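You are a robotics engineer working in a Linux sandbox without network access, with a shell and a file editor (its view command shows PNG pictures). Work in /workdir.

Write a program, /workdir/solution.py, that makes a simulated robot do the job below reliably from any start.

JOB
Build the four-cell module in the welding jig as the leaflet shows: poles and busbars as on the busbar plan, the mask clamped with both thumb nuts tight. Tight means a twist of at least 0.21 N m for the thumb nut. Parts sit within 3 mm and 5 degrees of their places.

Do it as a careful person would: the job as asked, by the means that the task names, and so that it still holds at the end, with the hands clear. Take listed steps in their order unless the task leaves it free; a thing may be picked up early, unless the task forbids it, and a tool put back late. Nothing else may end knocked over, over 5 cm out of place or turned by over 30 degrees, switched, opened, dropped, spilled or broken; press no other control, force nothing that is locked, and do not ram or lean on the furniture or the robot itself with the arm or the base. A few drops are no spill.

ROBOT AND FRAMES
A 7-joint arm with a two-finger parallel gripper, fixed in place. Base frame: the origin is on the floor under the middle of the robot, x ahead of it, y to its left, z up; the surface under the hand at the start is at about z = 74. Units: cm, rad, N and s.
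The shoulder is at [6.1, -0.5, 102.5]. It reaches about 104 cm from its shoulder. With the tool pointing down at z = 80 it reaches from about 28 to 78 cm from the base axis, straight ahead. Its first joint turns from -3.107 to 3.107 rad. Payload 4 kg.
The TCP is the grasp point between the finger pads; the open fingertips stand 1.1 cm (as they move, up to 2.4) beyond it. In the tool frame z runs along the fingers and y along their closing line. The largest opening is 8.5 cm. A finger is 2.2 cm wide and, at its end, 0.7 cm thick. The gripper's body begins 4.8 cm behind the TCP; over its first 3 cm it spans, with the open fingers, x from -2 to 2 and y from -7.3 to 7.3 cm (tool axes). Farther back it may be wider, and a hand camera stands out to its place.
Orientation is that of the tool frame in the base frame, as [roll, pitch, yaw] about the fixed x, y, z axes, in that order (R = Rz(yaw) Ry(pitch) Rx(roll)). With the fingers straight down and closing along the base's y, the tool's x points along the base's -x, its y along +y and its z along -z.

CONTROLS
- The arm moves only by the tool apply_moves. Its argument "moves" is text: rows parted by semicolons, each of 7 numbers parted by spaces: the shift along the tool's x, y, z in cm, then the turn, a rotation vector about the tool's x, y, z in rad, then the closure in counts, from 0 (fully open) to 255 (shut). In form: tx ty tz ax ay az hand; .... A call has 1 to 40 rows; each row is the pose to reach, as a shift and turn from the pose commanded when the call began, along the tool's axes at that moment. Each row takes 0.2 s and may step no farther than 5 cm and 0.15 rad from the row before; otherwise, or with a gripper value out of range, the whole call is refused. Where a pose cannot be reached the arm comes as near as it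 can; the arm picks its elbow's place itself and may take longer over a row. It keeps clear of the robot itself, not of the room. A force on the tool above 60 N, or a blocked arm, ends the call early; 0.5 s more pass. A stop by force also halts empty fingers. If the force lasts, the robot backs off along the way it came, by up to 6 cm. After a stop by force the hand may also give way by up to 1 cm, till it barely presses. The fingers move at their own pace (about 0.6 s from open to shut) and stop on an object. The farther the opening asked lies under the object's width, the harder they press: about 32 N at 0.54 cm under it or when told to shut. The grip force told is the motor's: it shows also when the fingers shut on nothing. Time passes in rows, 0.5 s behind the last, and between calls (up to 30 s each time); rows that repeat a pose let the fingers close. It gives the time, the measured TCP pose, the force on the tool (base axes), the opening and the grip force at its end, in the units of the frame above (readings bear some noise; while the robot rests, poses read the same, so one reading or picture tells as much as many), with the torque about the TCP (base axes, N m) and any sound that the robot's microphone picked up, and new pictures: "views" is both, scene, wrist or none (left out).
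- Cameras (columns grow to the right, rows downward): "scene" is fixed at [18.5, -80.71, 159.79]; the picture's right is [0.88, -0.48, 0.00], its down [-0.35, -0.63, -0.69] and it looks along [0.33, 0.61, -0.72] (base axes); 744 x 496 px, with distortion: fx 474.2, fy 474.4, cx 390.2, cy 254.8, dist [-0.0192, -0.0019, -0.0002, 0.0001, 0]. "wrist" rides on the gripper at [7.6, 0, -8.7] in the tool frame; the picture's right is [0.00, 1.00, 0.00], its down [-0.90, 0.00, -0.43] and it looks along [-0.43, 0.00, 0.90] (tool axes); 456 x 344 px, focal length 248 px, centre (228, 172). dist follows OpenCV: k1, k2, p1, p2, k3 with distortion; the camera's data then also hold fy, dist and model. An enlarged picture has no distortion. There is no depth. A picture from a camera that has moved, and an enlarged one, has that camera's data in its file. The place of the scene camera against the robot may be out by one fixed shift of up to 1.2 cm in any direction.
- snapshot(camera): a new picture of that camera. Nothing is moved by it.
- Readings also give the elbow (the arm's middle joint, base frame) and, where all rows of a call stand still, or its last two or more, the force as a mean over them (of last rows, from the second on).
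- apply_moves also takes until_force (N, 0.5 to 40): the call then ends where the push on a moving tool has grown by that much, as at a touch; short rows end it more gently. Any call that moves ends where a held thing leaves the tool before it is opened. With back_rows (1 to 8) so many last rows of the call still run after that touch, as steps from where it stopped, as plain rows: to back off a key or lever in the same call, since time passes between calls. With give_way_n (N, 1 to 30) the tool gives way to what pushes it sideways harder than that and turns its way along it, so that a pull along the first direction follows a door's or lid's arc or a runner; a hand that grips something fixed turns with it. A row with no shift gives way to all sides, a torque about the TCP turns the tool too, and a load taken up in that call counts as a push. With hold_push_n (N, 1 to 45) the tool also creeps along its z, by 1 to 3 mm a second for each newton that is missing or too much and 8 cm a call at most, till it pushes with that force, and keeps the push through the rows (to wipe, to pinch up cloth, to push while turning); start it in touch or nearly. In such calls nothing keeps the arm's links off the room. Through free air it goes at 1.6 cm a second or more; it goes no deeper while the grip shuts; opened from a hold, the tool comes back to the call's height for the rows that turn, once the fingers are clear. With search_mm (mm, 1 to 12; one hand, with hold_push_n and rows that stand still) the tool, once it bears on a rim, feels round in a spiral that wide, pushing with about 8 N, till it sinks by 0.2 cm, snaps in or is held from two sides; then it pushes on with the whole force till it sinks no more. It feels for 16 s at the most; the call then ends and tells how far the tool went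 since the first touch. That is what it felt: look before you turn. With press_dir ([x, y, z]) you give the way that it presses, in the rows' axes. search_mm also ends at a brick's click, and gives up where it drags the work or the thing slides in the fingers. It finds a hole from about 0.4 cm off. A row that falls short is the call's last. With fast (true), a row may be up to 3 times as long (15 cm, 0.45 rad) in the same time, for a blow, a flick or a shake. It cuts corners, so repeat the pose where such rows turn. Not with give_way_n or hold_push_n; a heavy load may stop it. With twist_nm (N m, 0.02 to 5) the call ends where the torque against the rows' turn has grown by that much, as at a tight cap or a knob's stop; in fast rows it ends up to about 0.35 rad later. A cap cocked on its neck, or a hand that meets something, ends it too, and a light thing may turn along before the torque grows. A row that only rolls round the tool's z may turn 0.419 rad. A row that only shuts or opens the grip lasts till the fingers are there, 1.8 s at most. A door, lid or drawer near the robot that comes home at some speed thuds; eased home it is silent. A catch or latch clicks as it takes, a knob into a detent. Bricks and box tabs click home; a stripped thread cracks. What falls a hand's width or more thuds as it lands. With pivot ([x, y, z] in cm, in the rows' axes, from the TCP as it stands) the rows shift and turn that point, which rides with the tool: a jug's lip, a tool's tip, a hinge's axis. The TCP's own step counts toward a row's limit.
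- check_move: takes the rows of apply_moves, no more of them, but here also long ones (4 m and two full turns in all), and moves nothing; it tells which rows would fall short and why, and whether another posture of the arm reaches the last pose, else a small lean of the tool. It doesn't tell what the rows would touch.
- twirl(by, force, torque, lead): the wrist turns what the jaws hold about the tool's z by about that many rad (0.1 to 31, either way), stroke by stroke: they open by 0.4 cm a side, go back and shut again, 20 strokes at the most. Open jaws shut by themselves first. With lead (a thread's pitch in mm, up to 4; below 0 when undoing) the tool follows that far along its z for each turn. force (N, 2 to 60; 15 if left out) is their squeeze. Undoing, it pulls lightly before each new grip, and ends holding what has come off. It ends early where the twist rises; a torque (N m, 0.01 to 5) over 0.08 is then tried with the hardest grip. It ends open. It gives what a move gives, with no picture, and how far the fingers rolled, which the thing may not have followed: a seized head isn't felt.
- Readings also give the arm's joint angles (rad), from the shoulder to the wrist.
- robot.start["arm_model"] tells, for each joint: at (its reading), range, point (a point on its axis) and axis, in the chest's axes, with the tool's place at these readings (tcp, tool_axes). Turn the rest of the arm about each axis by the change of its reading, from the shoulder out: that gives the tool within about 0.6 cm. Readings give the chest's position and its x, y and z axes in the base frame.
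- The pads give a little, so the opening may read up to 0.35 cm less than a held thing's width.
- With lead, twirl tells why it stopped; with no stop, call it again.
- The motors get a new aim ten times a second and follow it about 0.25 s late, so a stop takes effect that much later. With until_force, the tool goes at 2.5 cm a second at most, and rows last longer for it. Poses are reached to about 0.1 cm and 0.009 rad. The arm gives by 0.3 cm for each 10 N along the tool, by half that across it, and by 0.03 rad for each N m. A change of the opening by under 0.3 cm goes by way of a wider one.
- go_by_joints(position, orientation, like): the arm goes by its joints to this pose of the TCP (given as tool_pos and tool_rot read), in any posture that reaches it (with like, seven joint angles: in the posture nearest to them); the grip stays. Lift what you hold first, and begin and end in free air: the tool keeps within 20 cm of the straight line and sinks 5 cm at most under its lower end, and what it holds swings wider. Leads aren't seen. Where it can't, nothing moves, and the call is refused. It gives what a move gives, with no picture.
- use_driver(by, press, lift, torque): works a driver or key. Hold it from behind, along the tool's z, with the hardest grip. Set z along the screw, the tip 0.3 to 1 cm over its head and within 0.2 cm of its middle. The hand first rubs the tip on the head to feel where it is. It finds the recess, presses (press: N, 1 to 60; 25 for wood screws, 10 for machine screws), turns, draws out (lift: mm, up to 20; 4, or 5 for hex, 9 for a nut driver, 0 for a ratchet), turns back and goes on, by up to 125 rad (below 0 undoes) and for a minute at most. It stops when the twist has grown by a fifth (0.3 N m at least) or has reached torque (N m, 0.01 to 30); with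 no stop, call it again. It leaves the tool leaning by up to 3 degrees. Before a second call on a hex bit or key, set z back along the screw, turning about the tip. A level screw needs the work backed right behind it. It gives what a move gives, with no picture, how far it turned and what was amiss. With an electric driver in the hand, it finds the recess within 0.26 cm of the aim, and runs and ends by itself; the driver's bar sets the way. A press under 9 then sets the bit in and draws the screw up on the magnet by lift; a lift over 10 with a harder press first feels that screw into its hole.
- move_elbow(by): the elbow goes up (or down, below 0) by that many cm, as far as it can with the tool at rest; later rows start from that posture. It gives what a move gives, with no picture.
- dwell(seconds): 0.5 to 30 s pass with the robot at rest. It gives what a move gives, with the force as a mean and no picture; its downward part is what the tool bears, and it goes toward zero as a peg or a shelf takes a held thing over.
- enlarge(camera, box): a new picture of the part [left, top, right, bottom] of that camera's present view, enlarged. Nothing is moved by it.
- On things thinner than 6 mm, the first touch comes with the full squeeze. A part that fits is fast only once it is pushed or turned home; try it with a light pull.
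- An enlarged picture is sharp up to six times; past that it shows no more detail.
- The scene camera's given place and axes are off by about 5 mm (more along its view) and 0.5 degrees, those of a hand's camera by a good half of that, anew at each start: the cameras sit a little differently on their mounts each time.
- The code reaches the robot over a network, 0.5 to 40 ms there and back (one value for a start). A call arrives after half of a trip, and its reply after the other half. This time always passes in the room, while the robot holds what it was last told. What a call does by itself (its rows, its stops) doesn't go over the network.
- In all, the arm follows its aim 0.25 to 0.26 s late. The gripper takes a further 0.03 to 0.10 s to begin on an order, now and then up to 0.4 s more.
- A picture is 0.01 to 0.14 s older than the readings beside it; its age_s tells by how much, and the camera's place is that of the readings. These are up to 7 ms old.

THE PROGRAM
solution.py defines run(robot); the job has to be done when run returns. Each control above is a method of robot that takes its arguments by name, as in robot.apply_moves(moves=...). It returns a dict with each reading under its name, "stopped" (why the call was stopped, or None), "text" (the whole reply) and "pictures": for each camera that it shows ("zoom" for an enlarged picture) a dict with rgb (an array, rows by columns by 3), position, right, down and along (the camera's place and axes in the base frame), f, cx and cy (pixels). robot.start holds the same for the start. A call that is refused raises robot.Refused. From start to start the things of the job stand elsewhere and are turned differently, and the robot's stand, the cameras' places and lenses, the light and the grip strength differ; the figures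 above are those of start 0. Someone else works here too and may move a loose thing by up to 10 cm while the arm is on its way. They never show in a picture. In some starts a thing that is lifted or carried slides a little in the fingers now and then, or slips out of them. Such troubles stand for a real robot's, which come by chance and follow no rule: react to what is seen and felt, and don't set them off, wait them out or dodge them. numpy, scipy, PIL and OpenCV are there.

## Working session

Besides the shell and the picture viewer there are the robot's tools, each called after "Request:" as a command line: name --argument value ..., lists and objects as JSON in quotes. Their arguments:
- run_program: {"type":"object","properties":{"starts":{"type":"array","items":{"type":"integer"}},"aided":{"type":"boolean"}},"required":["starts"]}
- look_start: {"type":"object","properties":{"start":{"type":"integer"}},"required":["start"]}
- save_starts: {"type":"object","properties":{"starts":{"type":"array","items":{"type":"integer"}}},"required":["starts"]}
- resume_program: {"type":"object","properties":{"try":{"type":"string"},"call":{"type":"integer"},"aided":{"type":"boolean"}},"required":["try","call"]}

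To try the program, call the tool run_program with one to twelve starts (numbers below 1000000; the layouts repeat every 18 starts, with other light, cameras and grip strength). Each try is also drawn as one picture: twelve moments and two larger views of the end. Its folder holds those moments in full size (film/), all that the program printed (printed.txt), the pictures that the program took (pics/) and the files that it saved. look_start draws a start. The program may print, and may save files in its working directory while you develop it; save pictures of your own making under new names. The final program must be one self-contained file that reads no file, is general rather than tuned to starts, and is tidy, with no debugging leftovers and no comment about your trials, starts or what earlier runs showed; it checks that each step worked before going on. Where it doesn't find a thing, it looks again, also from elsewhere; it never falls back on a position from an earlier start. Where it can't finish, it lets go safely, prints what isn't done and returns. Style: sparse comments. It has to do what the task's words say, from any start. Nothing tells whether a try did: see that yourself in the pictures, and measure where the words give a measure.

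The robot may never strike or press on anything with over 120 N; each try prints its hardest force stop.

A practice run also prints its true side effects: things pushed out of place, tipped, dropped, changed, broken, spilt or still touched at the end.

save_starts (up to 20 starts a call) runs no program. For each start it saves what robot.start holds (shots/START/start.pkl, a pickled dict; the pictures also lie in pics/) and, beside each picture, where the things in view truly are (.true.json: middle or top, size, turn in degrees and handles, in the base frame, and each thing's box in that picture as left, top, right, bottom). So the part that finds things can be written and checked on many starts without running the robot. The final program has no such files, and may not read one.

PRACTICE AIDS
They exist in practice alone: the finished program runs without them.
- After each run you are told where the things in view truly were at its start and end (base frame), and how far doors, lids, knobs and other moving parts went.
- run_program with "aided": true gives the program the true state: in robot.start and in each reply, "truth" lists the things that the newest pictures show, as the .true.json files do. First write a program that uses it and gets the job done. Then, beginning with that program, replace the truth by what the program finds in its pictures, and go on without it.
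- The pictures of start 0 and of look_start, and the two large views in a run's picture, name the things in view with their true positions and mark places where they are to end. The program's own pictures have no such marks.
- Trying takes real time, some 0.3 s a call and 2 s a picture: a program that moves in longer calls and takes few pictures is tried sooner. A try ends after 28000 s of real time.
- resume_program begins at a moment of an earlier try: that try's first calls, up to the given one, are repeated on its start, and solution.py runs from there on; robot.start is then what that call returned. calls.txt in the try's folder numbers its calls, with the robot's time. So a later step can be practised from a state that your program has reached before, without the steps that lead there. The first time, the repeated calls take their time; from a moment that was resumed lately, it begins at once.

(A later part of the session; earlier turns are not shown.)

```bash
cd /workdir/dev; sed -n '/STEP 16/,$p' ../runs/035_start162/trace.txt | sed 's/  */ /g; s/\[ /[/g; s/ \]/]/g' | cut -c1-200 | head -130
```

```text
1341.8 #830 STEP 16 thumb nut [0.07, 0.614, 0.349, 1.145, -0.204, 1.415, -0.377]
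1341.8 #830 plan final True open 4.9/2.7 run 2.6 lean 0.00/0.00 spin -0.05 merit 2.60 to [60.92 4.74 88.65] r[-0. 0. -149.9]
1341.8 #830 take thumb nut[43.22 -16.1 73.99] r[-0. 0. -71.] 
1341.8 #830 plan final True open 4.9/2.7 run 2.6 lean 0.00/0.00 spin -0.05 merit 2.60 to [60.92 4.74 88.65] r[-0. 0. -149.9]
1346.7 #833 confirm thumb nut True [43.2 -16.06 73.99] r[0. -0. -71.] 0.77
1346.7 #833 plan final True open 4.9/2.7 run 2.6 lean 0.00/0.00 spin -0.05 merit 2.60 to [60.92 4.74 88.65] r[-0. 0. -149.9]
1351.7 #837 confirm thumb nut True [43.17 -16.04 73.99] r[-0. 0. -71.] 0.72
1351.7 #837 confirm thumb nut True [43.19 -16.06 73.99] r[-0. -0. -71.] 0.80
1356.9 #840 hover 
1356.9 #840 low route 2.5 3 2 top 97
1361.3 #843 hold [-0.02 0. 2.68] pitch 0.5 0.84 jig [-0.1 10.83 17.52] up [-0.33 -0.42] yaw -150.0 w 2.77 F [-0.2 -0.8 0.7]
1361.3 #843 insert 
1363.6 #846 hold [-0.02 -0. 2.68] pitch 0.4 0.83 jig [-0.01 10.77 15.35] up [0.01 0.15] yaw -150.0 w 2.77 F [0.5 -0.5 -0.2]
1367.4 #848 apply_moves {'until_force': 5.0} [61. 4.82 92.24] F [1.1 0.6 0.2] w 2.77 stopped in row 5: the force on the tool changed by as much as was asked; the commanded pos
1367.4 #848 lowered to -0.04
1367.4 #848 feel_stud 
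1368.5 #849 apply_moves {'until_force': 3.5} [61. 4.82 92.24] F [0.4 -0.5 0.] w 2.77 stopped in row 3: the force on the tool changed by as much as was asked; the commanded pos
1370.5 #851 left at [-0.02 10.72 14.41] r[0. -0. -150.]
1370.5 #851 run_down thumb nut[60.9 4.7 89.61] r[-0. 0. -149.9] 
1371.5 #853 nut gap 0.97 score 0.81 tool [-0.04 0.03 3.79]
1371.5 #853 reach_for thumb nut[60.92 4.74 89.62] r[0. 0. 0.]
1431.4 #854 twirl {'by': 15.7, 'force': 15, 'torque': 0.07, 'lead': 1.25} [61.05 4.81 92.28] F [0.8 1.4 0.9] w 4.19 mean force: [-0.11, -0.03, -0.08] | fingers rolled: 13.963 | strokes: 5
1432.4 #856 nut gap 0.63 score 0.76 tool [-0.14 0.01 3.63]
1432.4 #856 reach_for thumb nut[60.92 4.74 89.27] r[0. 0. 0.]
1493.4 #859 twirl {'by': 15.7, 'force': 15, 'torque': 0.07, 'lead': 1.25} [61. 4.82 91.78] F [-0.3 0.1 -0.3] w 3.88 mean force: [0.18, 0.05, -0.26] | fingers rolled: 12.566 | strokes: 5
1494.4 #861 nut gap 0.44 score 0.75 tool [-0.1 -0.03 3.12]
1494.4 #861 reach_for thumb nut[60.92 4.74 89.09] r[0. 0. 0.]
1550.2 #862 twirl {'by': 11.058610786485279, 'force': 15, 'torque': 0.07, 'lead': 1.25} [61. 4.79 91.6] F [0.1 0.1 0.4] w 3.89 mean force: [-0.01, 0.01, 0.09] | fingers rolled: 11.065 | strokes: 5
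1551.2 #864 nut gap 0.23 score 0.76 tool [-0.09 -0. 2.96]
1551.2 #864 STEP 17 thumb nut [0.3, 0.698, 0.407, 1.314, -0.29, 1.189, -1.59]
1551.2 #864 plan final True open 4.9/2.7 run 2.6 lean 0.00/0.00 spin -0.00 merit 2.60 to [60.94 -16.78 88.64] r[0. 0. -29.9]
1551.2 #864 take thumb nut[43.27 -55.95 73.99] r[-0. -0. -176.3] 
1551.2 #864 plan final True open 4.9/2.7 run 2.6 lean 0.00/0.00 spin -0.00 merit 2.60 to [60.94 -16.78 88.64] r[0. 0. -29.9]
1558.6 #867 confirm thumb nut True [43.3 -56.01 73.99] r[0. -0. -176.3] 0.71
1558.6 #867 plan final True open 4.9/2.7 run 2.6 lean 0.00/0.00 spin 0.00 merit 2.60 to [60.94 -16.78 88.64] r[0. 0. -29.9]
1563.4 #871 confirm thumb nut True [43.33 -55.95 73.99] r[0. 0. -176.3] 0.77
1563.4 #871 confirm thumb nut True [43.31 -56. 73.99] r[0. -0. -176.3] 0.76
1568.4 #874 hover 
1568.4 #874 low route 2.6 3 2 top 96
1570.8 #875 apply_moves {} [52.26 -44.61 88.42] F [1.6 1.9 1.7] w 0.0 joints allow a turn about the tool's z of: [4.014, -2.793] | stopped in row 9: the held thing left the tool; the commanded pose is
1570.8 #875 TROUBLE hover the thumb nut slipped out of the fingers
1570.8 #875 recover 
1570.8 #875 look_again 
1592.0 #893 seek thumb nut 1 1255 ['[50.27 -53.28 73.47] r[-0. 0. -89.1] 0.67'] cpu 1
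1592.0 #893 STEP 17 thumb nut [-0.482, 0.525, 0.511, 1.515, -0.368, 0.897, -1.878]
1592.0 #893 plan final False open 4.9/2.7 run 2.3 lean 0.20/0.20 spin -1.12 merit 1.93 to [46.5 -15.5 73.99] r[0. 0. 90.]
1592.0 #893 take thumb nut[50.27 -53.28 73.47] r[-0. 0. -89.1] 
1592.0 #893 plan final False open 4.9/2.7 run 2.3 lean 0.20/0.20 spin -1.12 merit 1.93 to [46.5 -15.5 73.99] r[0. 0. 90.]
1599.1 #896 confirm thumb nut True [50.3 -53.25 74.99] r[179.6 12.1 -0.] 0.81
1599.1 #896 plan final False open 4.9/2.7 run 2.2 lean 0.00/0.00 spin -0.04 merit 0.93 to [46.5 -15.5 75.67] r[173.8 46.9 -0.]
1606.0 #900 confirm thumb nut True [50.14 -53.36 73.48] r[11.7 0.8 139.] 0.70
1606.0 #900 confirm thumb nut True [50.28 -53.32 73.29] r[-0. 0. 139.4] 0.76
1606.0 #900 TROUBLE take the thumb nut lies otherwise than it seemed
1606.0 #900 recover 
1606.0 #900 STEP 17 thumb nut [-0.859, 1.189, 0.08, 0.656, -0.077, 1.299, -0.005]
1606.0 #900 plan final False open 4.9/2.7 run 1.9 lean 0.00/0.00 spin -0.62 merit 2.02 to [46.5 -15.5 73.99] r[-0. -0. -157.5]
1606.0 #900 take thumb nut[50.28 -53.32 73.29] r[-0. 0. 139.4] 
1606.0 #900 plan final False open 4.9/2.7 run 1.9 lean 0.00/0.00 spin -0.62 merit 2.02 to [46.5 -15.5 73.99] r[-0. -0. -157.5]
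1612.1 #903 confirm thumb nut True [50.22 -52.96 74.44] r[163.7 74.8 -0.] 0.81
1612.1 #903 TROUBLE plan the thumb nut cannot be gripped where it is
1612.1 #903 recover 
1612.1 #903 look_again 
1632.7 #920 confirm thumb nut True [50.71 -53.3 73.16] r[-14.6 -6.7 107.6] 0.52
1632.7 #920 STEP 17 thumb nut [-0.976, 0.869, -0.356, 0.787, 0.284, 1.421, 2.047]
1632.7 #920 plan final False open 4.9/2.7 run 2.0 lean 0.04/0.20 spin 0.69 merit 1.70 to [46.5 -15.5 73.99] r[0. 0. 0.]
1632.7 #920 take thumb nut[50.71 -53.3 73.16] r[-14.6 -6.7 107.6] 
1632.7 #920 plan final False open 4.9/2.7 run 2.0 lean 0.04/0.20 spin 0.69 merit 1.70 to [46.5 -15.5 73.99] r[0. 0. 0.]
1638.7 #923 confirm thumb nut True [49.89 -53.26 74.33] r[163.7 74.8 0.] 0.60
1638.7 #923 TROUBLE plan the thumb nut cannot be gripped where it is
1638.7 #923 recover 
1638.7 #923 look_again 
1658.4 #940 confirm thumb nut True [50.29 -53.33 73.44] r[-0. 0. 122.2] 0.65
1658.4 #940 STEP 17 thumb nut [-0.627, 0.634, 0.513, 1.333, -0.405, 0.976, -1.887]
1658.4 #940 plan final False open 4.9/2.7 run 1.9 lean 0.00/0.00 spin -2.75 merit 2.14 to [46.5 -15.5 73.99] r[0. 0. 0.]
1658.4 #940 take thumb nut[50.29 -53.33 73.44] r[-0. 0. 122.2] 
1658.4 #940 plan final False open 4.9/2.7 run 1.9 lean 0.00/0.00 spin -2.75 merit 2.14 to [46.5 -15.5 73.99] r[0. 0. 0.]
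1663.8 #943 confirm thumb nut True [50.52 -53.48 74.87] r[178.5 -5.1 3.8] 0.81
1663.8 #943 TROUBLE plan the thumb nut cannot be gripped where it is
1663.8 #943 recover 
1663.8 #943 look_again 
1682.4 #960 confirm thumb nut True [50.66 -53.42 74.95] r[-179.9 5.2 0.] 0.43
1682.4 #960 STEP 17 thumb nut [-0.963, 0.89, -0.333, 0.738, 0.267, 1.443, 2.059]
1682.4 #960 TROUBLE plan the thumb nut cannot be gripped where it is
1682.4 #960 TROUBLE mount what seemed a thumb nut cannot be gripped
1682.4 #960 recover 
1682.4 #960 STEP 17 thumb nut [-0.963, 0.89, -0.333, 0.738, 0.267, 1.443, 2.059]
1682.4 #960 look_again 
1700.9 #977 seek thumb nut 1 1260 ['[50.29 -53.34 73.44] r[-0. 0. 22.9] 0.53'] cpu 1
1700.9 #977 plan final False open 4.9/2.7 run 1.9 lean 0.00/0.00 spin -0.29 merit 2.19 to [46.5 -15.5 73.99] r[0. 0. 67.5]
1700.9 #977 take thumb nut[50.29 -53.34 73.44] r[-0. 0. 22.9] 
1700.9 #977 plan final False open 4.9/2.7 run 1.9 lean 0.00/0.00 spin -0.29 merit 2.19 to [46.5 -15.5 73.99] r[0. 0. 67.5]
1709.0 #980 confirm thumb nut True [50.09 -52.97 74.45] r[-81.6 160.4 -0.] 0.84
1709.0 #980 TROUBLE plan the thumb nut cannot be gripped where it is
1709.0 #980 recover 
1709.0 #980 look_again 
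1729.6 #997 confirm thumb nut True [50.42 -53.28 73.16] r[-0. -0. 83.1] 0.47
1729.6 #997 STEP 17 thumb nut [-0.979, 0.866, -0.361, 0.798, 0.288, 1.41, 2.044]
1729.6 #997 plan final False open 4.9/2.7 run 1.9 lean 0.00/0.00 spin -0.03 merit 2.06 to [46.5 -15.5 73.99] r[0. 0. 112.5]
1729.6 #997 take thumb nut[50.42 -53.28 73.16] r[-0. -0. 83.1] 
1729.6 #997 plan final False open 4.9/2.7 run 1.9 lean 0.00/0.00 spin -0.03 merit 2.06 to [46.5 -15.5 73.99] r[0. 0. 112.5]
1737.0 #1000 confirm thumb nut True [50. -53.03 74.41] r[145.2 -106.4 0.] 0.82
1737.0 #1000 TROUBLE plan the thumb nut cannot be gripped where it is
1737.0 #1000 recover 
1737.0 #1000 look_again 
1758.1 #1017 confirm thumb nut False [50. -53.03 74.41] r[145.2 -106.4 0.] 0.82
1758.1 #1017 seek thumb nut 1 1258 ['[50.28 -53.35 73.45] r[-0. 0. -6.6] 0.55'] cpu 1
1758.1 #1017 STEP 17 thumb nut [-0.979, 0.86, -0.351, 0.803, 0.278, 1.407, 2.044]
1758.1 #1017 plan final False open 4.9/2.7 run 1.9 lean 0.00/0.00 spin -0.81 merit 2.25 to [46.5 -15.5 73.99] r[0. 0. 67.5]
1758.1 #1017 take thumb nut[50.28 -53.35 73.45] r[-0. 0. -6.6] 
1758.1 #1017 plan final False open 4.9/2.7 run 1.9 lean 0.00/0.00 spin -0.81 merit 2.25 to [46.5 -15.5 73.99] r[0. 0. 67.5]
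1767.9 #1020 confirm thumb nut True [50.3 -53.04 74.72] r[-168.5 -63.3 0.] 0.79
1767.9 #1020 TROUBLE plan the thumb nut cannot be gripped where it is
1767.9 #1020 recover 
1767.9 #1020 look_again 
1787.7 #1037 confirm thumb nut True [50.28 -53.35 73.44] r[-0. 0. -1.] 0.65
1787.7 #1037 STEP 17 thumb nut [-0.981, 0.88, -0.387, 0.77, 0.314, 1.433, 2.037]
1787.7 #1037 plan final False open 4.9/2.7 run 1.9 lean 0.00/0.00 spin 1.12 merit 2.16 to [46.5 -15.5 73.99] r[0. 0. 22.5]
1787.7 #1037 take thumb nut[50.28 -53.35 73.44] r[-0. 0. -1.] 
1787.7 #1037 plan final False open 4.9/2.7 run 1.9 lean 0.00/0.00 spin 1.12 merit 2.16 to [46.5 -15.5 73.99] r[0. 0. 22.5]
1793.9 #1040 confirm thumb nut True [49.85 -53.45 74.41] r[-143.8 108.3 -0.] 0.63
1793.9 #1040 TROUBLE plan the thumb nut cannot be gripped where it is
1793.9 #1040 recover 
1793.9 #1040 look_again 
1813.2 #1057 confirm thumb nut True [50.27 -53.33 73.44] r[-0. -0. -21.7] 0.66
1813.2 #1057 STEP 17 thumb nut [-0.641, 0.632, 0.489, 1.326, -0.38, 0.976, -1.908]
1813.2 #1057 plan final False open 4.9/2.7 run 1.9 lean 0.00/0.00 spin -1.86 merit 2.62 to [46.5 -15.5 73.99] r[0. 0. 112.5]
1813.2 #1057 take thumb nut[50.27 -53.33 73.44] r[-0. -0. -21.7] 
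1813.2 #1057 plan final False open 4.9/2.7 run 1.9 lean 0.00/0.00 spin -1.86 merit 2.62 to [46.5 -15.5 73.99] r[0. 0. 112.5]
1818.4 #1060 confirm thumb nut True [50.5 -53.26 74.97] r[-104.6 146.5 -0.] 0.80
1818.4 #1060 plan final False open 4.9/2.7 run 2.2 lean 0.00/0.00 spin 0.02 merit 1.24 to [46.5 -15.5 75.67] r[-168.3 63.7 0.]
```

```bash
cd /workdir/dev; sed -n '/STEP 16/,$p' ../runs/035_start166/trace.txt | sed 's/  */ /g; s/\[ /[/g; s/ \]/]/g' | cut -c1-200 | head -90; cat tools.py
```

```text
 898.2 #590 STEP 16 thumb nut [-0.792, 0.532, -0.738, 1.417, 0.365, 1.328, 0.667]
 898.2 #590 plan final True open 4.9/2.7 run 2.6 lean 0.00/0.00 spin 0.06 merit 2.59 to [51.04 -5.2 88.66] r[0.1 0.1 0.]
 898.2 #590 take thumb nut[38.09 -28.65 73.98] r[0. 0. 22.] 
 898.2 #590 plan final True open 4.9/2.7 run 2.6 lean 0.00/0.00 spin 0.06 merit 2.59 to [51.04 -5.2 88.66] r[0.1 0.1 0.]
 903.9 #593 confirm thumb nut True [38.12 -28.71 73.98] r[0. 0. 22.] 0.58
 903.9 #593 plan final True open 4.9/2.7 run 2.6 lean 0.00/0.00 spin 0.06 merit 2.59 to [51.04 -5.2 88.66] r[0.1 0.1 0.]
 909.4 #597 confirm thumb nut True [38.1 -28.74 73.98] r[0. 0. 22.] 0.76
 909.4 #597 confirm thumb nut True [38.13 -28.71 73.98] r[-0. -0. 22.] 0.73
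 914.5 #600 hover 
 914.5 #600 low route 2.5 3 2 top 100
 918.8 #603 hold [-0.01 0.01 2.69] pitch 1.7 0.85 jig [-0.11 10.65 17.58] up [0.74 -1.64] yaw 0.1 w 2.61 F [0.6 -0.3 0.]
 918.8 #603 insert 
 921.1 #606 hold [-0.01 0.01 2.69] pitch 1.6 0.82 jig [0. 10.72 15.42] up [-0.32 0.05] yaw 0.1 w 2.61 F [-0.5 -0.4 -0.2]
 923.9 #607 apply_moves {'until_force': 5.0} [50.97 -5.13 92.19] F [0.7 -1.7 -1.] w 2.61 stopped in row 9: the force on the tool changed by as much as was asked; the commanded pos
 923.9 #607 lowered to -0.11
 923.9 #607 feel_stud 
 925.1 #608 apply_moves {'until_force': 3.5} [50.97 -5.13 92.19] F [0.3 -0.3 -0.3] w 2.61 stopped in row 4: the force on the tool changed by as much as was asked; the commanded pos
 927.2 #610 left at [-0.01 10.76 14.32] r[-0. -0. -0.]
 927.2 #610 run_down thumb nut[51.03 -5.2 89.53] r[0.1 0.1 0.] 
 928.2 #612 nut gap 0.90 score 0.82 tool [-0.17 0.12 3.62]
 928.2 #612 reach_for thumb nut[51.04 -5.2 89.56] r[0. 0. 0.]
1000.0 #613 twirl {'by': 15.7, 'force': 15, 'torque': 0.07, 'lead': 1.25} [50.98 -5.11 91.89] F [0.6 0.3 0.1] w 3.97 mean force: [0.11, -0.01, 0.04] | fingers rolled: 15.359 | strokes: 6
1001.0 #615 nut gap 0.48 score 0.74 tool [-0.06 0.1 3.23]
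1001.0 #615 reach_for thumb nut[51.04 -5.2 89.14] r[0. 0. 0.]
1063.6 #616 twirl {'by': 13.300856631188447, 'force': 15, 'torque': 0.07, 'lead': 1.25} [51.13 -5.19 91.6] F [-0.3 -0.4 -0.2] w 3.87 mean force: [0.03, -0.03, 0.31] | fingers rolled: 12.566 | strokes:
1064.6 #618 nut gap 0.28 score 0.79 tool [0.09 0.02 2.93]
1064.6 #618 STEP 17 thumb nut [0.634, 0.744, 1.246, 1.716, -0.726, 1.225, -3.058]
1064.6 #618 plan final False open 4.9/2.7 run 2.7 lean 0.20/0.20 spin 0.15 merit 2.43 to [63.5 -17.5 73.98] r[0. 0. 45.]
1064.6 #618 take thumb nut[42.47 -63.25 73.98] r[-0. 0. 37.3] 
1064.6 #618 plan final False open 4.9/2.7 run 2.7 lean 0.20/0.20 spin 0.15 merit 2.43 to [63.5 -17.5 73.98] r[0. 0. 45.]
1073.7 #621 confirm thumb nut True [42.52 -63.46 73.98] r[-0. 0. 37.3] 0.69
1073.7 #621 plan final False open 4.9/2.7 run 2.7 lean 0.20/0.20 spin 0.15 merit 2.43 to [63.5 -17.5 73.98] r[0. 0. 45.]
1078.8 #625 confirm thumb nut True [42.54 -63.5 73.98] r[-0. -0. 37.3] 0.72
1078.8 #625 confirm thumb nut True [42.54 -63.48 73.98] r[-0. -0. 37.3] 0.73
1084.4 #628 set_down 
1084.4 #628 low route 3.5 4 9 top 89
1090.1 #631 hold [-0.23 0. 2.82] pitch 13.6 0.82 jig [12.64 -1.65 2.66] up [1.63 -1.56] yaw 44.8 w 2.73 F [-0.1 0.1 -1.3]
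1094.2 #633 apply_moves {'until_force': 3} [63.25 -17.25 76.87] F [-0.2 0.4 0.8] w 2.6 stopped in row 7: the force on the tool changed by as much as was asked; the commanded pos
1097.4 #635 left at [12.53 -1.63 -1.1] r[0.1 0. 44.8]
1097.4 #635 take thumb nut[63.55 -17.56 73.99] r[0.2 0.1 44.8] 
1097.4 #635 plan final True open 4.9/2.7 run 2.6 lean 0.00/0.00 spin 0.03 merit 2.60 to [51.05 -26.72 88.61] r[0.1 -0.1 120.]
1102.0 #638 confirm thumb nut True [63.55 -17.5 73.98] r[0. 0. 44.8] 0.64
1102.0 #638 plan final True open 4.9/2.7 run 2.6 lean 0.00/0.00 spin 0.03 merit 2.60 to [51.05 -26.72 88.61] r[0.1 -0.1 120.]
1106.7 #642 confirm thumb nut True [63.59 -17.54 73.98] r[0. -0. 44.8] 0.76
1106.7 #642 confirm thumb nut True [63.58 -17.52 73.98] r[0. -0. 44.8] 0.70
1111.7 #645 hover 
1111.7 #645 low route 2.6 3 2 top 97
1114.1 #646 apply_moves {} [55.88 -23.93 95.92] F [-0.2 -2. 0.9] w 0.0 joints allow a turn about the tool's z of: [4.712, -2.618] | heard: thud | stopped in row 10: the held thing left the tool; the c
1114.1 #646 TROUBLE hover the thumb nut slipped out of the fingers
1114.1 #646 recover 
1114.1 #646 look_again 
1132.5 #663 seek thumb nut 1 1253 [] cpu 1
1132.5 #663 seek thumb nut 1 5027 ['[80.09 -26.31 73.48] r[0. -0. 45.2] 0.64'] cpu 1
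1132.5 #663 STEP 17 thumb nut [0.234, 0.433, 1.021, 1.829, -0.593, 0.864, -1.606]
1132.5 #663 TROUBLE plan the thumb nut cannot be gripped where it is
1132.5 #663 slide_clear thumb nut[80.09 -26.31 73.48] r[0. -0. 45.2]
1132.5 #663 plan slide None
1132.5 #663 make_way thumb nut[80.09 -26.31 73.48] r[0. -0. 45.2] 
1132.5 #663 take thumb nut[80.09 -26.31 73.48] r[0. -0. 45.2] 
1132.5 #663 TROUBLE plan the thumb nut cannot be gripped where it is
1132.5 #663 recover 
1132.5 #663 look_again 
1155.0 #680 seek plan 1 177 ['[71.76 -55.9 74.95] r[1.8 -61.4 13.2] 0.74'] cpu 0
1155.0 #680 confirm thumb nut True [80.16 -26.31 75.66] r[114. -139.3 0.] 0.71
1155.0 #680 STEP 17 thumb nut [-0.3, 0.855, 0.047, 0.838, -0.033, 1.155, 2.197]
1155.0 #680 TROUBLE plan the thumb nut cannot be gripped where it is
1155.0 #680 make_way thumb nut[80.16 -26.31 75.66] r[114. -139.3 0.] 
1155.0 #680 TROUBLE mount what seemed a thumb nut cannot be gripped
1155.0 #680 recover 
1155.0 #680 STEP 17 thumb nut [-0.3, 0.855, 0.047, 0.838, -0.033, 1.155, 2.197]
1155.0 #680 look_again 
1174.5 #697 seek thumb nut 1 1256 ['[80.32 -25.61 73.95] r[48.2 -6. -15.7] 0.51'] cpu 1
1174.5 #697 TROUBLE plan the thumb nut cannot be gripped where it is
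1174.5 #697 slide_clear thumb nut[80.32 -25.61 73.95] r[48.2 -6. -15.7]
1174.5 #697 plan slide None
1174.5 #697 make_way thumb nut[80.32 -25.61 73.95] r[48.2 -6. -15.7] 
1174.5 #697 take thumb nut[80.32 -25.61 73.95] r[48.2 -6. -15.7] 
1174.5 #697 TROUBLE plan the thumb nut cannot be gripped where it is
1174.5 #697 recover 
1174.5 #697 look_again 
1193.7 #714 confirm thumb nut True [80.34 -25.58 73.89] r[47.9 -6.5 -16.] 0.60
1193.7 #714 STEP 17 thumb nut [-0.258, 0.853, 0.161, 0.845, -0.134, 1.157, 2.241]
1193.7 #714 TROUBLE plan the thumb nut cannot be gripped where it is
1193.7 #714 make_way thumb nut[80.34 -25.58 73.89] r[47.9 -6.5 -16.] 
1193.7 #714 take thumb nut[80.34 -25.58 73.89] r[47.9 -6.5 -16.] 
1193.7 #714 TROUBLE plan the thumb nut cannot be gripped where it is
1193.7 #714 recover 
1193.7 #714 look_again 
1212.6 #731 confirm thumb nut True [80.36 -25.57 73.85] r[46.4 -7.5 -16.5] 0.63
1212.6 #731 STEP 17 thumb nut [-0.051, 0.958, 0.937, 0.855, -0.826, 1.309, -1.822]
import sys,pickle,importlib.util,glob
import numpy as np,cv2
np.set_printoptions(suppress=True,precision=3,linewidth=170)
src=''.join(open(f).read() for f in sorted(glob.glob('/workdir/dev/[a-w]_*.py')))
open('/tmp/lib_all.py','w').write(src)
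sys.path.insert(0,'/tmp')
from lib_all import *
import lib_all
def load(f,tag=None):
    return [View(d['pic'],d['width']) for d in pickle.load(open(f,'rb')) if tag is None or d['tag']==tag]
def ortho(v,c,w,h,res=0.03,u=-EY,up=EX,grid=1.0):
    # picture: right=u, up=up, centred at c
    a=(np.arange(int(w/res))+.5)*res-w/2; b=h/2-(np.arange(int(h/res))+.5)*res
    P=np.array(c,float)+a[None,:,None]*u+b[:,None,None]*up
    px,_=v.project(P); im=sample(v.rgb,px).copy(); im[~v.inside(px,0)]=0
    if grid:
        for k in np.arange(-int(w/2/grid),int(w/2/grid)+1):
            x=int((k*grid+w/2)/res); cv2.line(im,(x,0),(x,8 if k%5 else 16),(255,255,0),1)
        for k in np.arange(-int(h/2/grid),int(h/2/grid)+1):
            y=int((h/2-k*grid)/res); cv2.line(im,(0,y),(8 if k%5 else 16,y),(255,255,0),1)
    return im
def show(ims,cols=3,f='/tmp/a.png',sc=1):
    ims=[cv2.resize(i,None,fx=sc,fy=sc,interpolation=cv2.INTER_AREA if sc<1 else cv2.INTER_CUBIC) if sc!=1 else i for i in ims]
    w=max(i.shape[1] for i in ims);h=max(i.shape[0] for i in ims)
    M=np.zeros((h*(-(-len(ims)//cols)),w*cols,3),np.uint8)
    for k,i in enumerate(ims): M[k//cols*h:k//cols*h+i.shape[0],k%cols*w:k%cols*w+i.shape[1]]=i
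    cv2.imwrite(f,M[...,::-1])
def draw(v,bodies,scene=(),sc=2,crop=None):
    im=cv2.resize(v.rgb,None,fx=sc,fy=sc,interpolation=cv2.INTER_CUBIC)
    for b in bodies:
        e=Edges(b,v,list(scene)+[x for x in bodies if x not in scene],0.12)
        if not e.count: continue
        _,m,l=e.misses(0.06)
        for p,n,k in zip(e.pixels,e.normal,l):
            t=np.array([n[1],-n[0]])*1.5; c=(p+.5)*sc-.5
            cv2.line(im,tuple(((c-t)*16).astype(int)),tuple(((c+t)*16).astype(int)),(0,255,0) if k>.4 else (255,0,255),1,cv2.LINE_AA,4)
    return im
def fit_dims(make,P,free,body,views,scene=(),reaches=(0.4,0.25,0.15,0.1,0.1),slack=LEVEL,others=(),calibrate=False):
    P=dict(P); anchor=body.T.copy()
    for reach in reaches:
        body.shape=make(**P)
        if calibrate: fit([body]+list(others),views,scene,(reach,),slack,calibrate=True)
        E=[e for e in (Edges(body,v,scene,reach) for v in views) if e.count]
        D=[]
        for e in E:
            T=body.seen_from(e.view); base=outline(body.shape,T,e.view.eye)[0]
            D.append(np.stack([(outline(make(**{**P,k:P[k]+1e-5}),T,e.view.eye)[0]-base)[e.index]/1e-5 for k in free],2) if len(E)<4 else None) if len(E)<4 else None
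        if len(E)>=4:
            sh=[make(**{**P,k:P[k]+1e-5}) for k in free]; D=[]
            for e in E:
                T=body.seen_from(e.view); base=outline(body.shape,T,e.view.eye)[0]
                D.append(np.stack([(outline(s,T,e.view.eye)[0]-base)[e.index]/1e-5 for s in sh],2))
        for tol in reach*np.array([.7,.45,.3,.25,.25]):
            st=np.r_[slack**-2.,np.full(len(free),4.)]; H=np.diag(st); g=st*np.r_[offset(body.T,anchor,body.shape.middle),np.zeros(len(free))]
            ms=[]
            for e,d in zip(E,D):
                w,m,l=e.misses(tol); pull=e.pull(w); T=body.seen_from(e.view)
                fr=e.view.tool[:3,:3] if body.held else np.eye(3)
                J=np.hstack([pull@fr,np.cross(w-apply(T,body.shape.middle),pull)@fr,np.einsum('ni,nik->nk',pull@T[:3,:3],d)])
                W=e.weight*l**2/(.06**2+e.scale**2); H+=J.T@(J*W[:,None]); g+=J.T@(W*m); ms+=list(m[l>.3])
            s=-np.linalg.solve(H,g)
            body.T=shifted(turned(body.T,s[3:6],body.middle),s[:3])
            for k,x in zip(free,s[6:]): P[k]+=x
            for e,d in zip(E,D): e.points=e.points+d@s[6:]
    body.shape=make(**P); sd=np.sqrt(np.diag(np.linalg.inv(H)))[6:]
    print(', '.join(f'{k}={P[k]:.3f}({x:.3f})' for k,x in zip(free,sd)),'| rms %.3f n %d/%d'%(np.sqrt(np.mean(np.square(ms))),len(ms),sum(e.count for e in E)),body.T[:3,3],np.degrees(rotvec(body.T[:3,:3])))
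    return P
ALL={s.name:s for s in (TABLE,WALL,JIG,RACK,TRAY,LEAFLET,PLAN,CELL,PLATE,SEPARATOR,COVER,MASK,NUT,LINK,RED_BAR,BLACK_BAR)}
ALL.update({'flat cell':CELL,'insulating cover':COVER,'welding mask':MASK})
Z=lambda d:rot(np.radians(d)*EZ)
def world(k):
    View.fix,View.gain,border,L=pickle.load(open(f'/workdir/dev/world{k}.pkl','rb'))
    B=Bench(); B.border=border; B.fixtures=[]
    for n,T,s in L:
        b=Body(ALL[n],T); b.score=s; (B.loose if b.shape in STOCK else B.fixtures).append(b)
    B.table,B.jig,B.tray,B.rack=B.fixtures[:4]
    return B
def around(vs,p,r=9,n=6,px=200):
    out=[]
    for v in vs:
        u,d=v.project(np.array(p,float))
        if v.inside(u,0):
            h=r/d*v.f; M=np.array([[px/2/h,0,px/2-u[0]*px/2/h],[0,px/2/h,px/2-u[1]*px/2/h]]); out.append(cv2.warpAffine(v.rgb,M,(px,px),flags=cv2.INTER_CUBIC))
    return (out+[np.zeros((px,px,3),np.uint8)]*n)[:n]
def mkbody(t):
    b=Body(ALL[t[0]],t[1].copy(),t[2]); b.score=t[3]; b.width=t[4]; return b
def mkbench(s):
    View.fix,View.gain=s['fix'],s['gain']
    B=Bench(); B.border=s['border']; B.fixtures,B.loose,B.mounted=([mkbody(t) for t in s[k]] for k in ('fixtures','loose','mounted'))
    if len(B.fixtures)>3: B.table,B.jig,B.tray,B.rack=B.fixtures[:4]
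    return B,(s['held'] and mkbody(s['held']))
_tr={}
def trace(run):
    if run not in _tr: _tr[run]=pickle.load(open(glob.glob(f'/workdir/runs/{run}')[0]+'/trace.pkl','rb'))
    return _tr[run]
def tv(run,n):
    """view, bench, held at call n"""
    d=[v for v in trace(run)['views'] if v['n']>=n][0]
    pic=dict(d['pic']); pic['rgb']=cv2.imdecode(np.frombuffer(pic['rgb'],np.uint8),1)
    return (View(pic,d['width']),)+mkbench(d['state'])
def over(run,n,sc=1.3,plain=False):
    v,B,h=tv(run,n); bs=[b for b in B.scene() if b.shape is not TABLE]+([h] if h else [])
    im=draw(v,[] if plain else bs,bs,sc); cv2.putText(im,str(n),(3,15),0,.5,(255,255,0),1); return im
def topmap(B,extra=(),sc=4.2):
    im=np.full((int(85*sc),int(130*sc),3),255,np.uint8)
    px=lambda p:np.round(np.stack([(65-p[...,1])*sc,(100-p[...,0])*sc],-1)*16).astype(np.int32)
    cv2.polylines(im,[px(B.border)],True,(0,150,0),1,cv2.LINE_AA,4)
    for r in (72,):
        cv2.polylines(im,[px(np.array([[6.1,-.5,0]+r*heading(a) for a in np.linspace(-1.2,1.2,50)]))],False,(255,0,0),1,cv2.LINE_AA,4)
    C={CELL:(0,0,255),PLATE:(0,0,0),COVER:(255,120,0),NUT:(200,160,0),MASK:(150,0,150),RED_BAR:(255,0,0)}
    for b in B.scene()[1:]+list(extra):
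        for k in b.shape.blocks:
            P=apply(b.T,k[:3]+k[3:6]*np.array(list(itertools.product((1,-1),repeat=3))))
            cv2.polylines(im,[cv2.convexHull(px(P))],True,C.get(b.shape,(130,130,130)),1,cv2.LINE_AA,4)
    return im
class _R: pass
def mk(run,n):
    t=trace(run); r=_R(); am=t['start']['arm_model']
    r.start={'arm_model':am,'chest position':[0,0,102.48],'tool_pos':[45,0,110],'tool_rot':[PI,0,PI],'width':8.5,'joint angles':am['at']}
    S={v['n']:v['state'] for v in t['views']}; S.update(t['states']); k=max(k for k in S if k<=n)
    m=Builder(r); m.bench,m.held=mkbench(S[k]); m.arm.aim=S[k]['aim']; return m
def P_(T): return "%s r%s" % (T[:3, 3].round(2), np.round(np.degrees(rotvec(T[:3, :3])), 1))
```

```bash
cd /workdir/dev; sed -n '/STEP 16/,$p' ../runs/035_start162/trace.txt | sed 's/  */ /g; s/\[ /[/g; s/ \]/]/g' | cut -c1-200 | tail -n +131 | grep -v -E "recover|STEP|look_again" | head -60; cat v.py
```

```text
1827.0 #1064 confirm thumb nut True [49.96 -53.01 74.94] r[104.6 -146.5 0.] 0.76
1827.0 #1064 confirm thumb nut True [50.02 -53.03 75.03] r[-104.6 146.5 0.] 0.57
1832.3 #1067 set_down 
1832.3 #1067 low route 3.5 4 5 top 86
1837.1 #1070 hold [-0.05 -0. 1.34] pitch -177.5 0.79 jig [-14.64 -9.53 4.38] up [-2.31 -0.62] yaw -41.4 w 2.75 F [-0.7 -0.1 0.]
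1845.0 #1074 left at [-14.42 -9.42 -0.1] r[168.2 -63.6 -0.]
1845.0 #1074 take thumb nut[46.52 -15.44 75.68] r[168.2 -63.5 -0.1] 
1845.0 #1074 plan final False open 4.9/2.7 run 2.7 lean 0.59/1.00 spin -0.61 merit 0.40 to [46.18 -5.72 75.36] r[88.7 17.7 17.7]
1854.1 #1077 confirm thumb nut True [46.9 -15.37 75.67] r[168.4 -63.6 -0.] 0.81
1854.1 #1077 plan final False open 4.9/2.7 run 2.7 lean 0.59/1.00 spin -0.61 merit 0.39 to [46.18 -5.72 75.36] r[88.7 17.7 17.7]
1860.8 #1081 confirm thumb nut False [46.9 -15.37 75.67] r[168.4 -63.6 -0.] 0.81
1860.8 #1081 TROUBLE take the thumb nut is no longer where it was
1879.3 #1098 confirm thumb nut False [46.9 -15.37 75.67] r[168.4 -63.6 -0.] 0.81
1879.3 #1098 seek thumb nut 1 1256 ['[48.59 -6.54 73.43] r[0. 0. 0.7] 0.65'] cpu 1
1879.3 #1098 plan final False open 4.9/2.7 run 1.9 lean 0.00/0.00 spin -1.41 merit 2.01 to [46.5 -15.5 73.99] r[0. 0. 67.5]
1879.3 #1098 take thumb nut[48.59 -6.54 73.43] r[0. 0. 0.7] 
1879.3 #1098 plan final False open 4.9/2.7 run 1.9 lean 0.00/0.00 spin -1.41 merit 2.01 to [46.5 -15.5 73.99] r[0. 0. 67.5]
1892.6 #1101 confirm thumb nut True [48.62 -6.27 74.92] r[-110.2 142.3 0.] 0.81
1892.6 #1101 TROUBLE plan the thumb nut cannot be gripped where it is
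1913.7 #1118 confirm thumb nut True [48.62 -6.53 73.45] r[-0. 0. 57.8] 0.62
1913.7 #1118 plan final False open 4.9/2.7 run 1.9 lean 0.00/0.00 spin -1.46 merit 2.09 to [46.5 -15.5 73.99] r[0. 0. 135.]
1913.7 #1118 take thumb nut[48.62 -6.53 73.45] r[-0. 0. 57.8] 
1913.7 #1118 plan final False open 4.9/2.7 run 1.9 lean 0.00/0.00 spin -1.46 merit 2.09 to [46.5 -15.5 73.99] r[0. 0. 135.]
1926.4 #1121 confirm thumb nut True [48.63 -6.35 75.03] r[-127.1 127.4 0.] 0.78
1926.4 #1121 plan final False open 4.9/2.7 run 2.2 lean 0.00/0.00 spin 0.93 merit 1.21 to [46.5 -18.5 75.67] r[-34.9 176.6 -0.]
1936.0 #1125 confirm thumb nut True [48.34 -6.89 74.96] r[-127.1 127.4 0.] 0.79
1936.0 #1125 confirm thumb nut True [48.62 -6.57 73.34] r[0. -0. -57.1] 0.68
1936.0 #1125 TROUBLE take the thumb nut lies otherwise than it seemed
1936.0 #1125 plan final False open 4.9/2.7 run 1.9 lean 0.00/0.00 spin -0.58 merit 2.06 to [46.5 -15.5 73.99] r[0. 0. 22.5]
1936.0 #1125 take thumb nut[48.62 -6.57 73.34] r[0. -0. -57.1] 
1936.0 #1125 plan final False open 4.9/2.7 run 1.9 lean 0.00/0.00 spin -0.58 merit 2.06 to [46.5 -15.5 73.99] r[0. 0. 22.5]
1946.1 #1128 confirm thumb nut True [48.34 -6.29 74.51] r[176.3 36.2 0.] 0.84
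1946.1 #1128 TROUBLE plan the thumb nut cannot be gripped where it is
1968.3 #1145 confirm thumb nut True [48.67 -6.33 73.06] r[0. 0. 41.] 0.42
1968.3 #1145 plan final False open 4.9/2.7 run 1.9 lean 0.00/0.00 spin -0.45 merit 1.95 to [46.5 -15.5 73.99] r[0. 0. 45.]
1968.3 #1145 take thumb nut[48.67 -6.33 73.06] r[0. 0. 41.] 
1968.3 #1145 plan final False open 4.9/2.7 run 1.9 lean 0.00/0.00 spin -0.45 merit 1.95 to [46.5 -15.5 73.99] r[0. 0. 45.]
1978.8 #1148 confirm thumb nut True [48.3 -6.32 74.44] r[156.5 88.9 0.] 0.82
1978.8 #1148 TROUBLE plan the thumb nut cannot be gripped where it is
2001.5 #1165 confirm thumb nut True [48.86 -6.4 72.97] r[0. -0. 32.5] 0.48
2001.5 #1165 plan final False open 4.9/2.7 run 1.6 lean 0.00/0.00 spin -1.90 merit 1.60 to [46.5 -15.5 73.99] r[0. 0. 135.]
2001.5 #1165 take thumb nut[48.86 -6.4 72.97] r[0. -0. 32.5] 
2001.5 #1165 plan final False open 4.9/2.7 run 1.6 lean 0.00/0.00 spin -1.90 merit 1.60 to [46.5 -15.5 73.99] r[0. 0. 135.]
2013.9 #1168 confirm thumb nut True [48.73 -6.31 74.79] r[-177. -5.9 1.3] 0.85
2013.9 #1168 TROUBLE plan the thumb nut cannot be gripped where it is
2019.1 #1169 END real 1238 cpu 259
import sys; sys.path.insert(0,'/workdir/dev')
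from tools import *
a=sys.argv[1:]; sc=1.2; cols=3; plain=False; ims=[]
for x in a:
    if x.startswith('s='): sc=float(x[2:])
    elif x.startswith('c='): cols=int(x[2:])
    elif x=='p': plain=not plain
    elif '_' in x: run=x.replace('_','_start')
    else: ims.append(over(run,int(x),sc,plain))
show(ims,min(cols,len(ims)))
```

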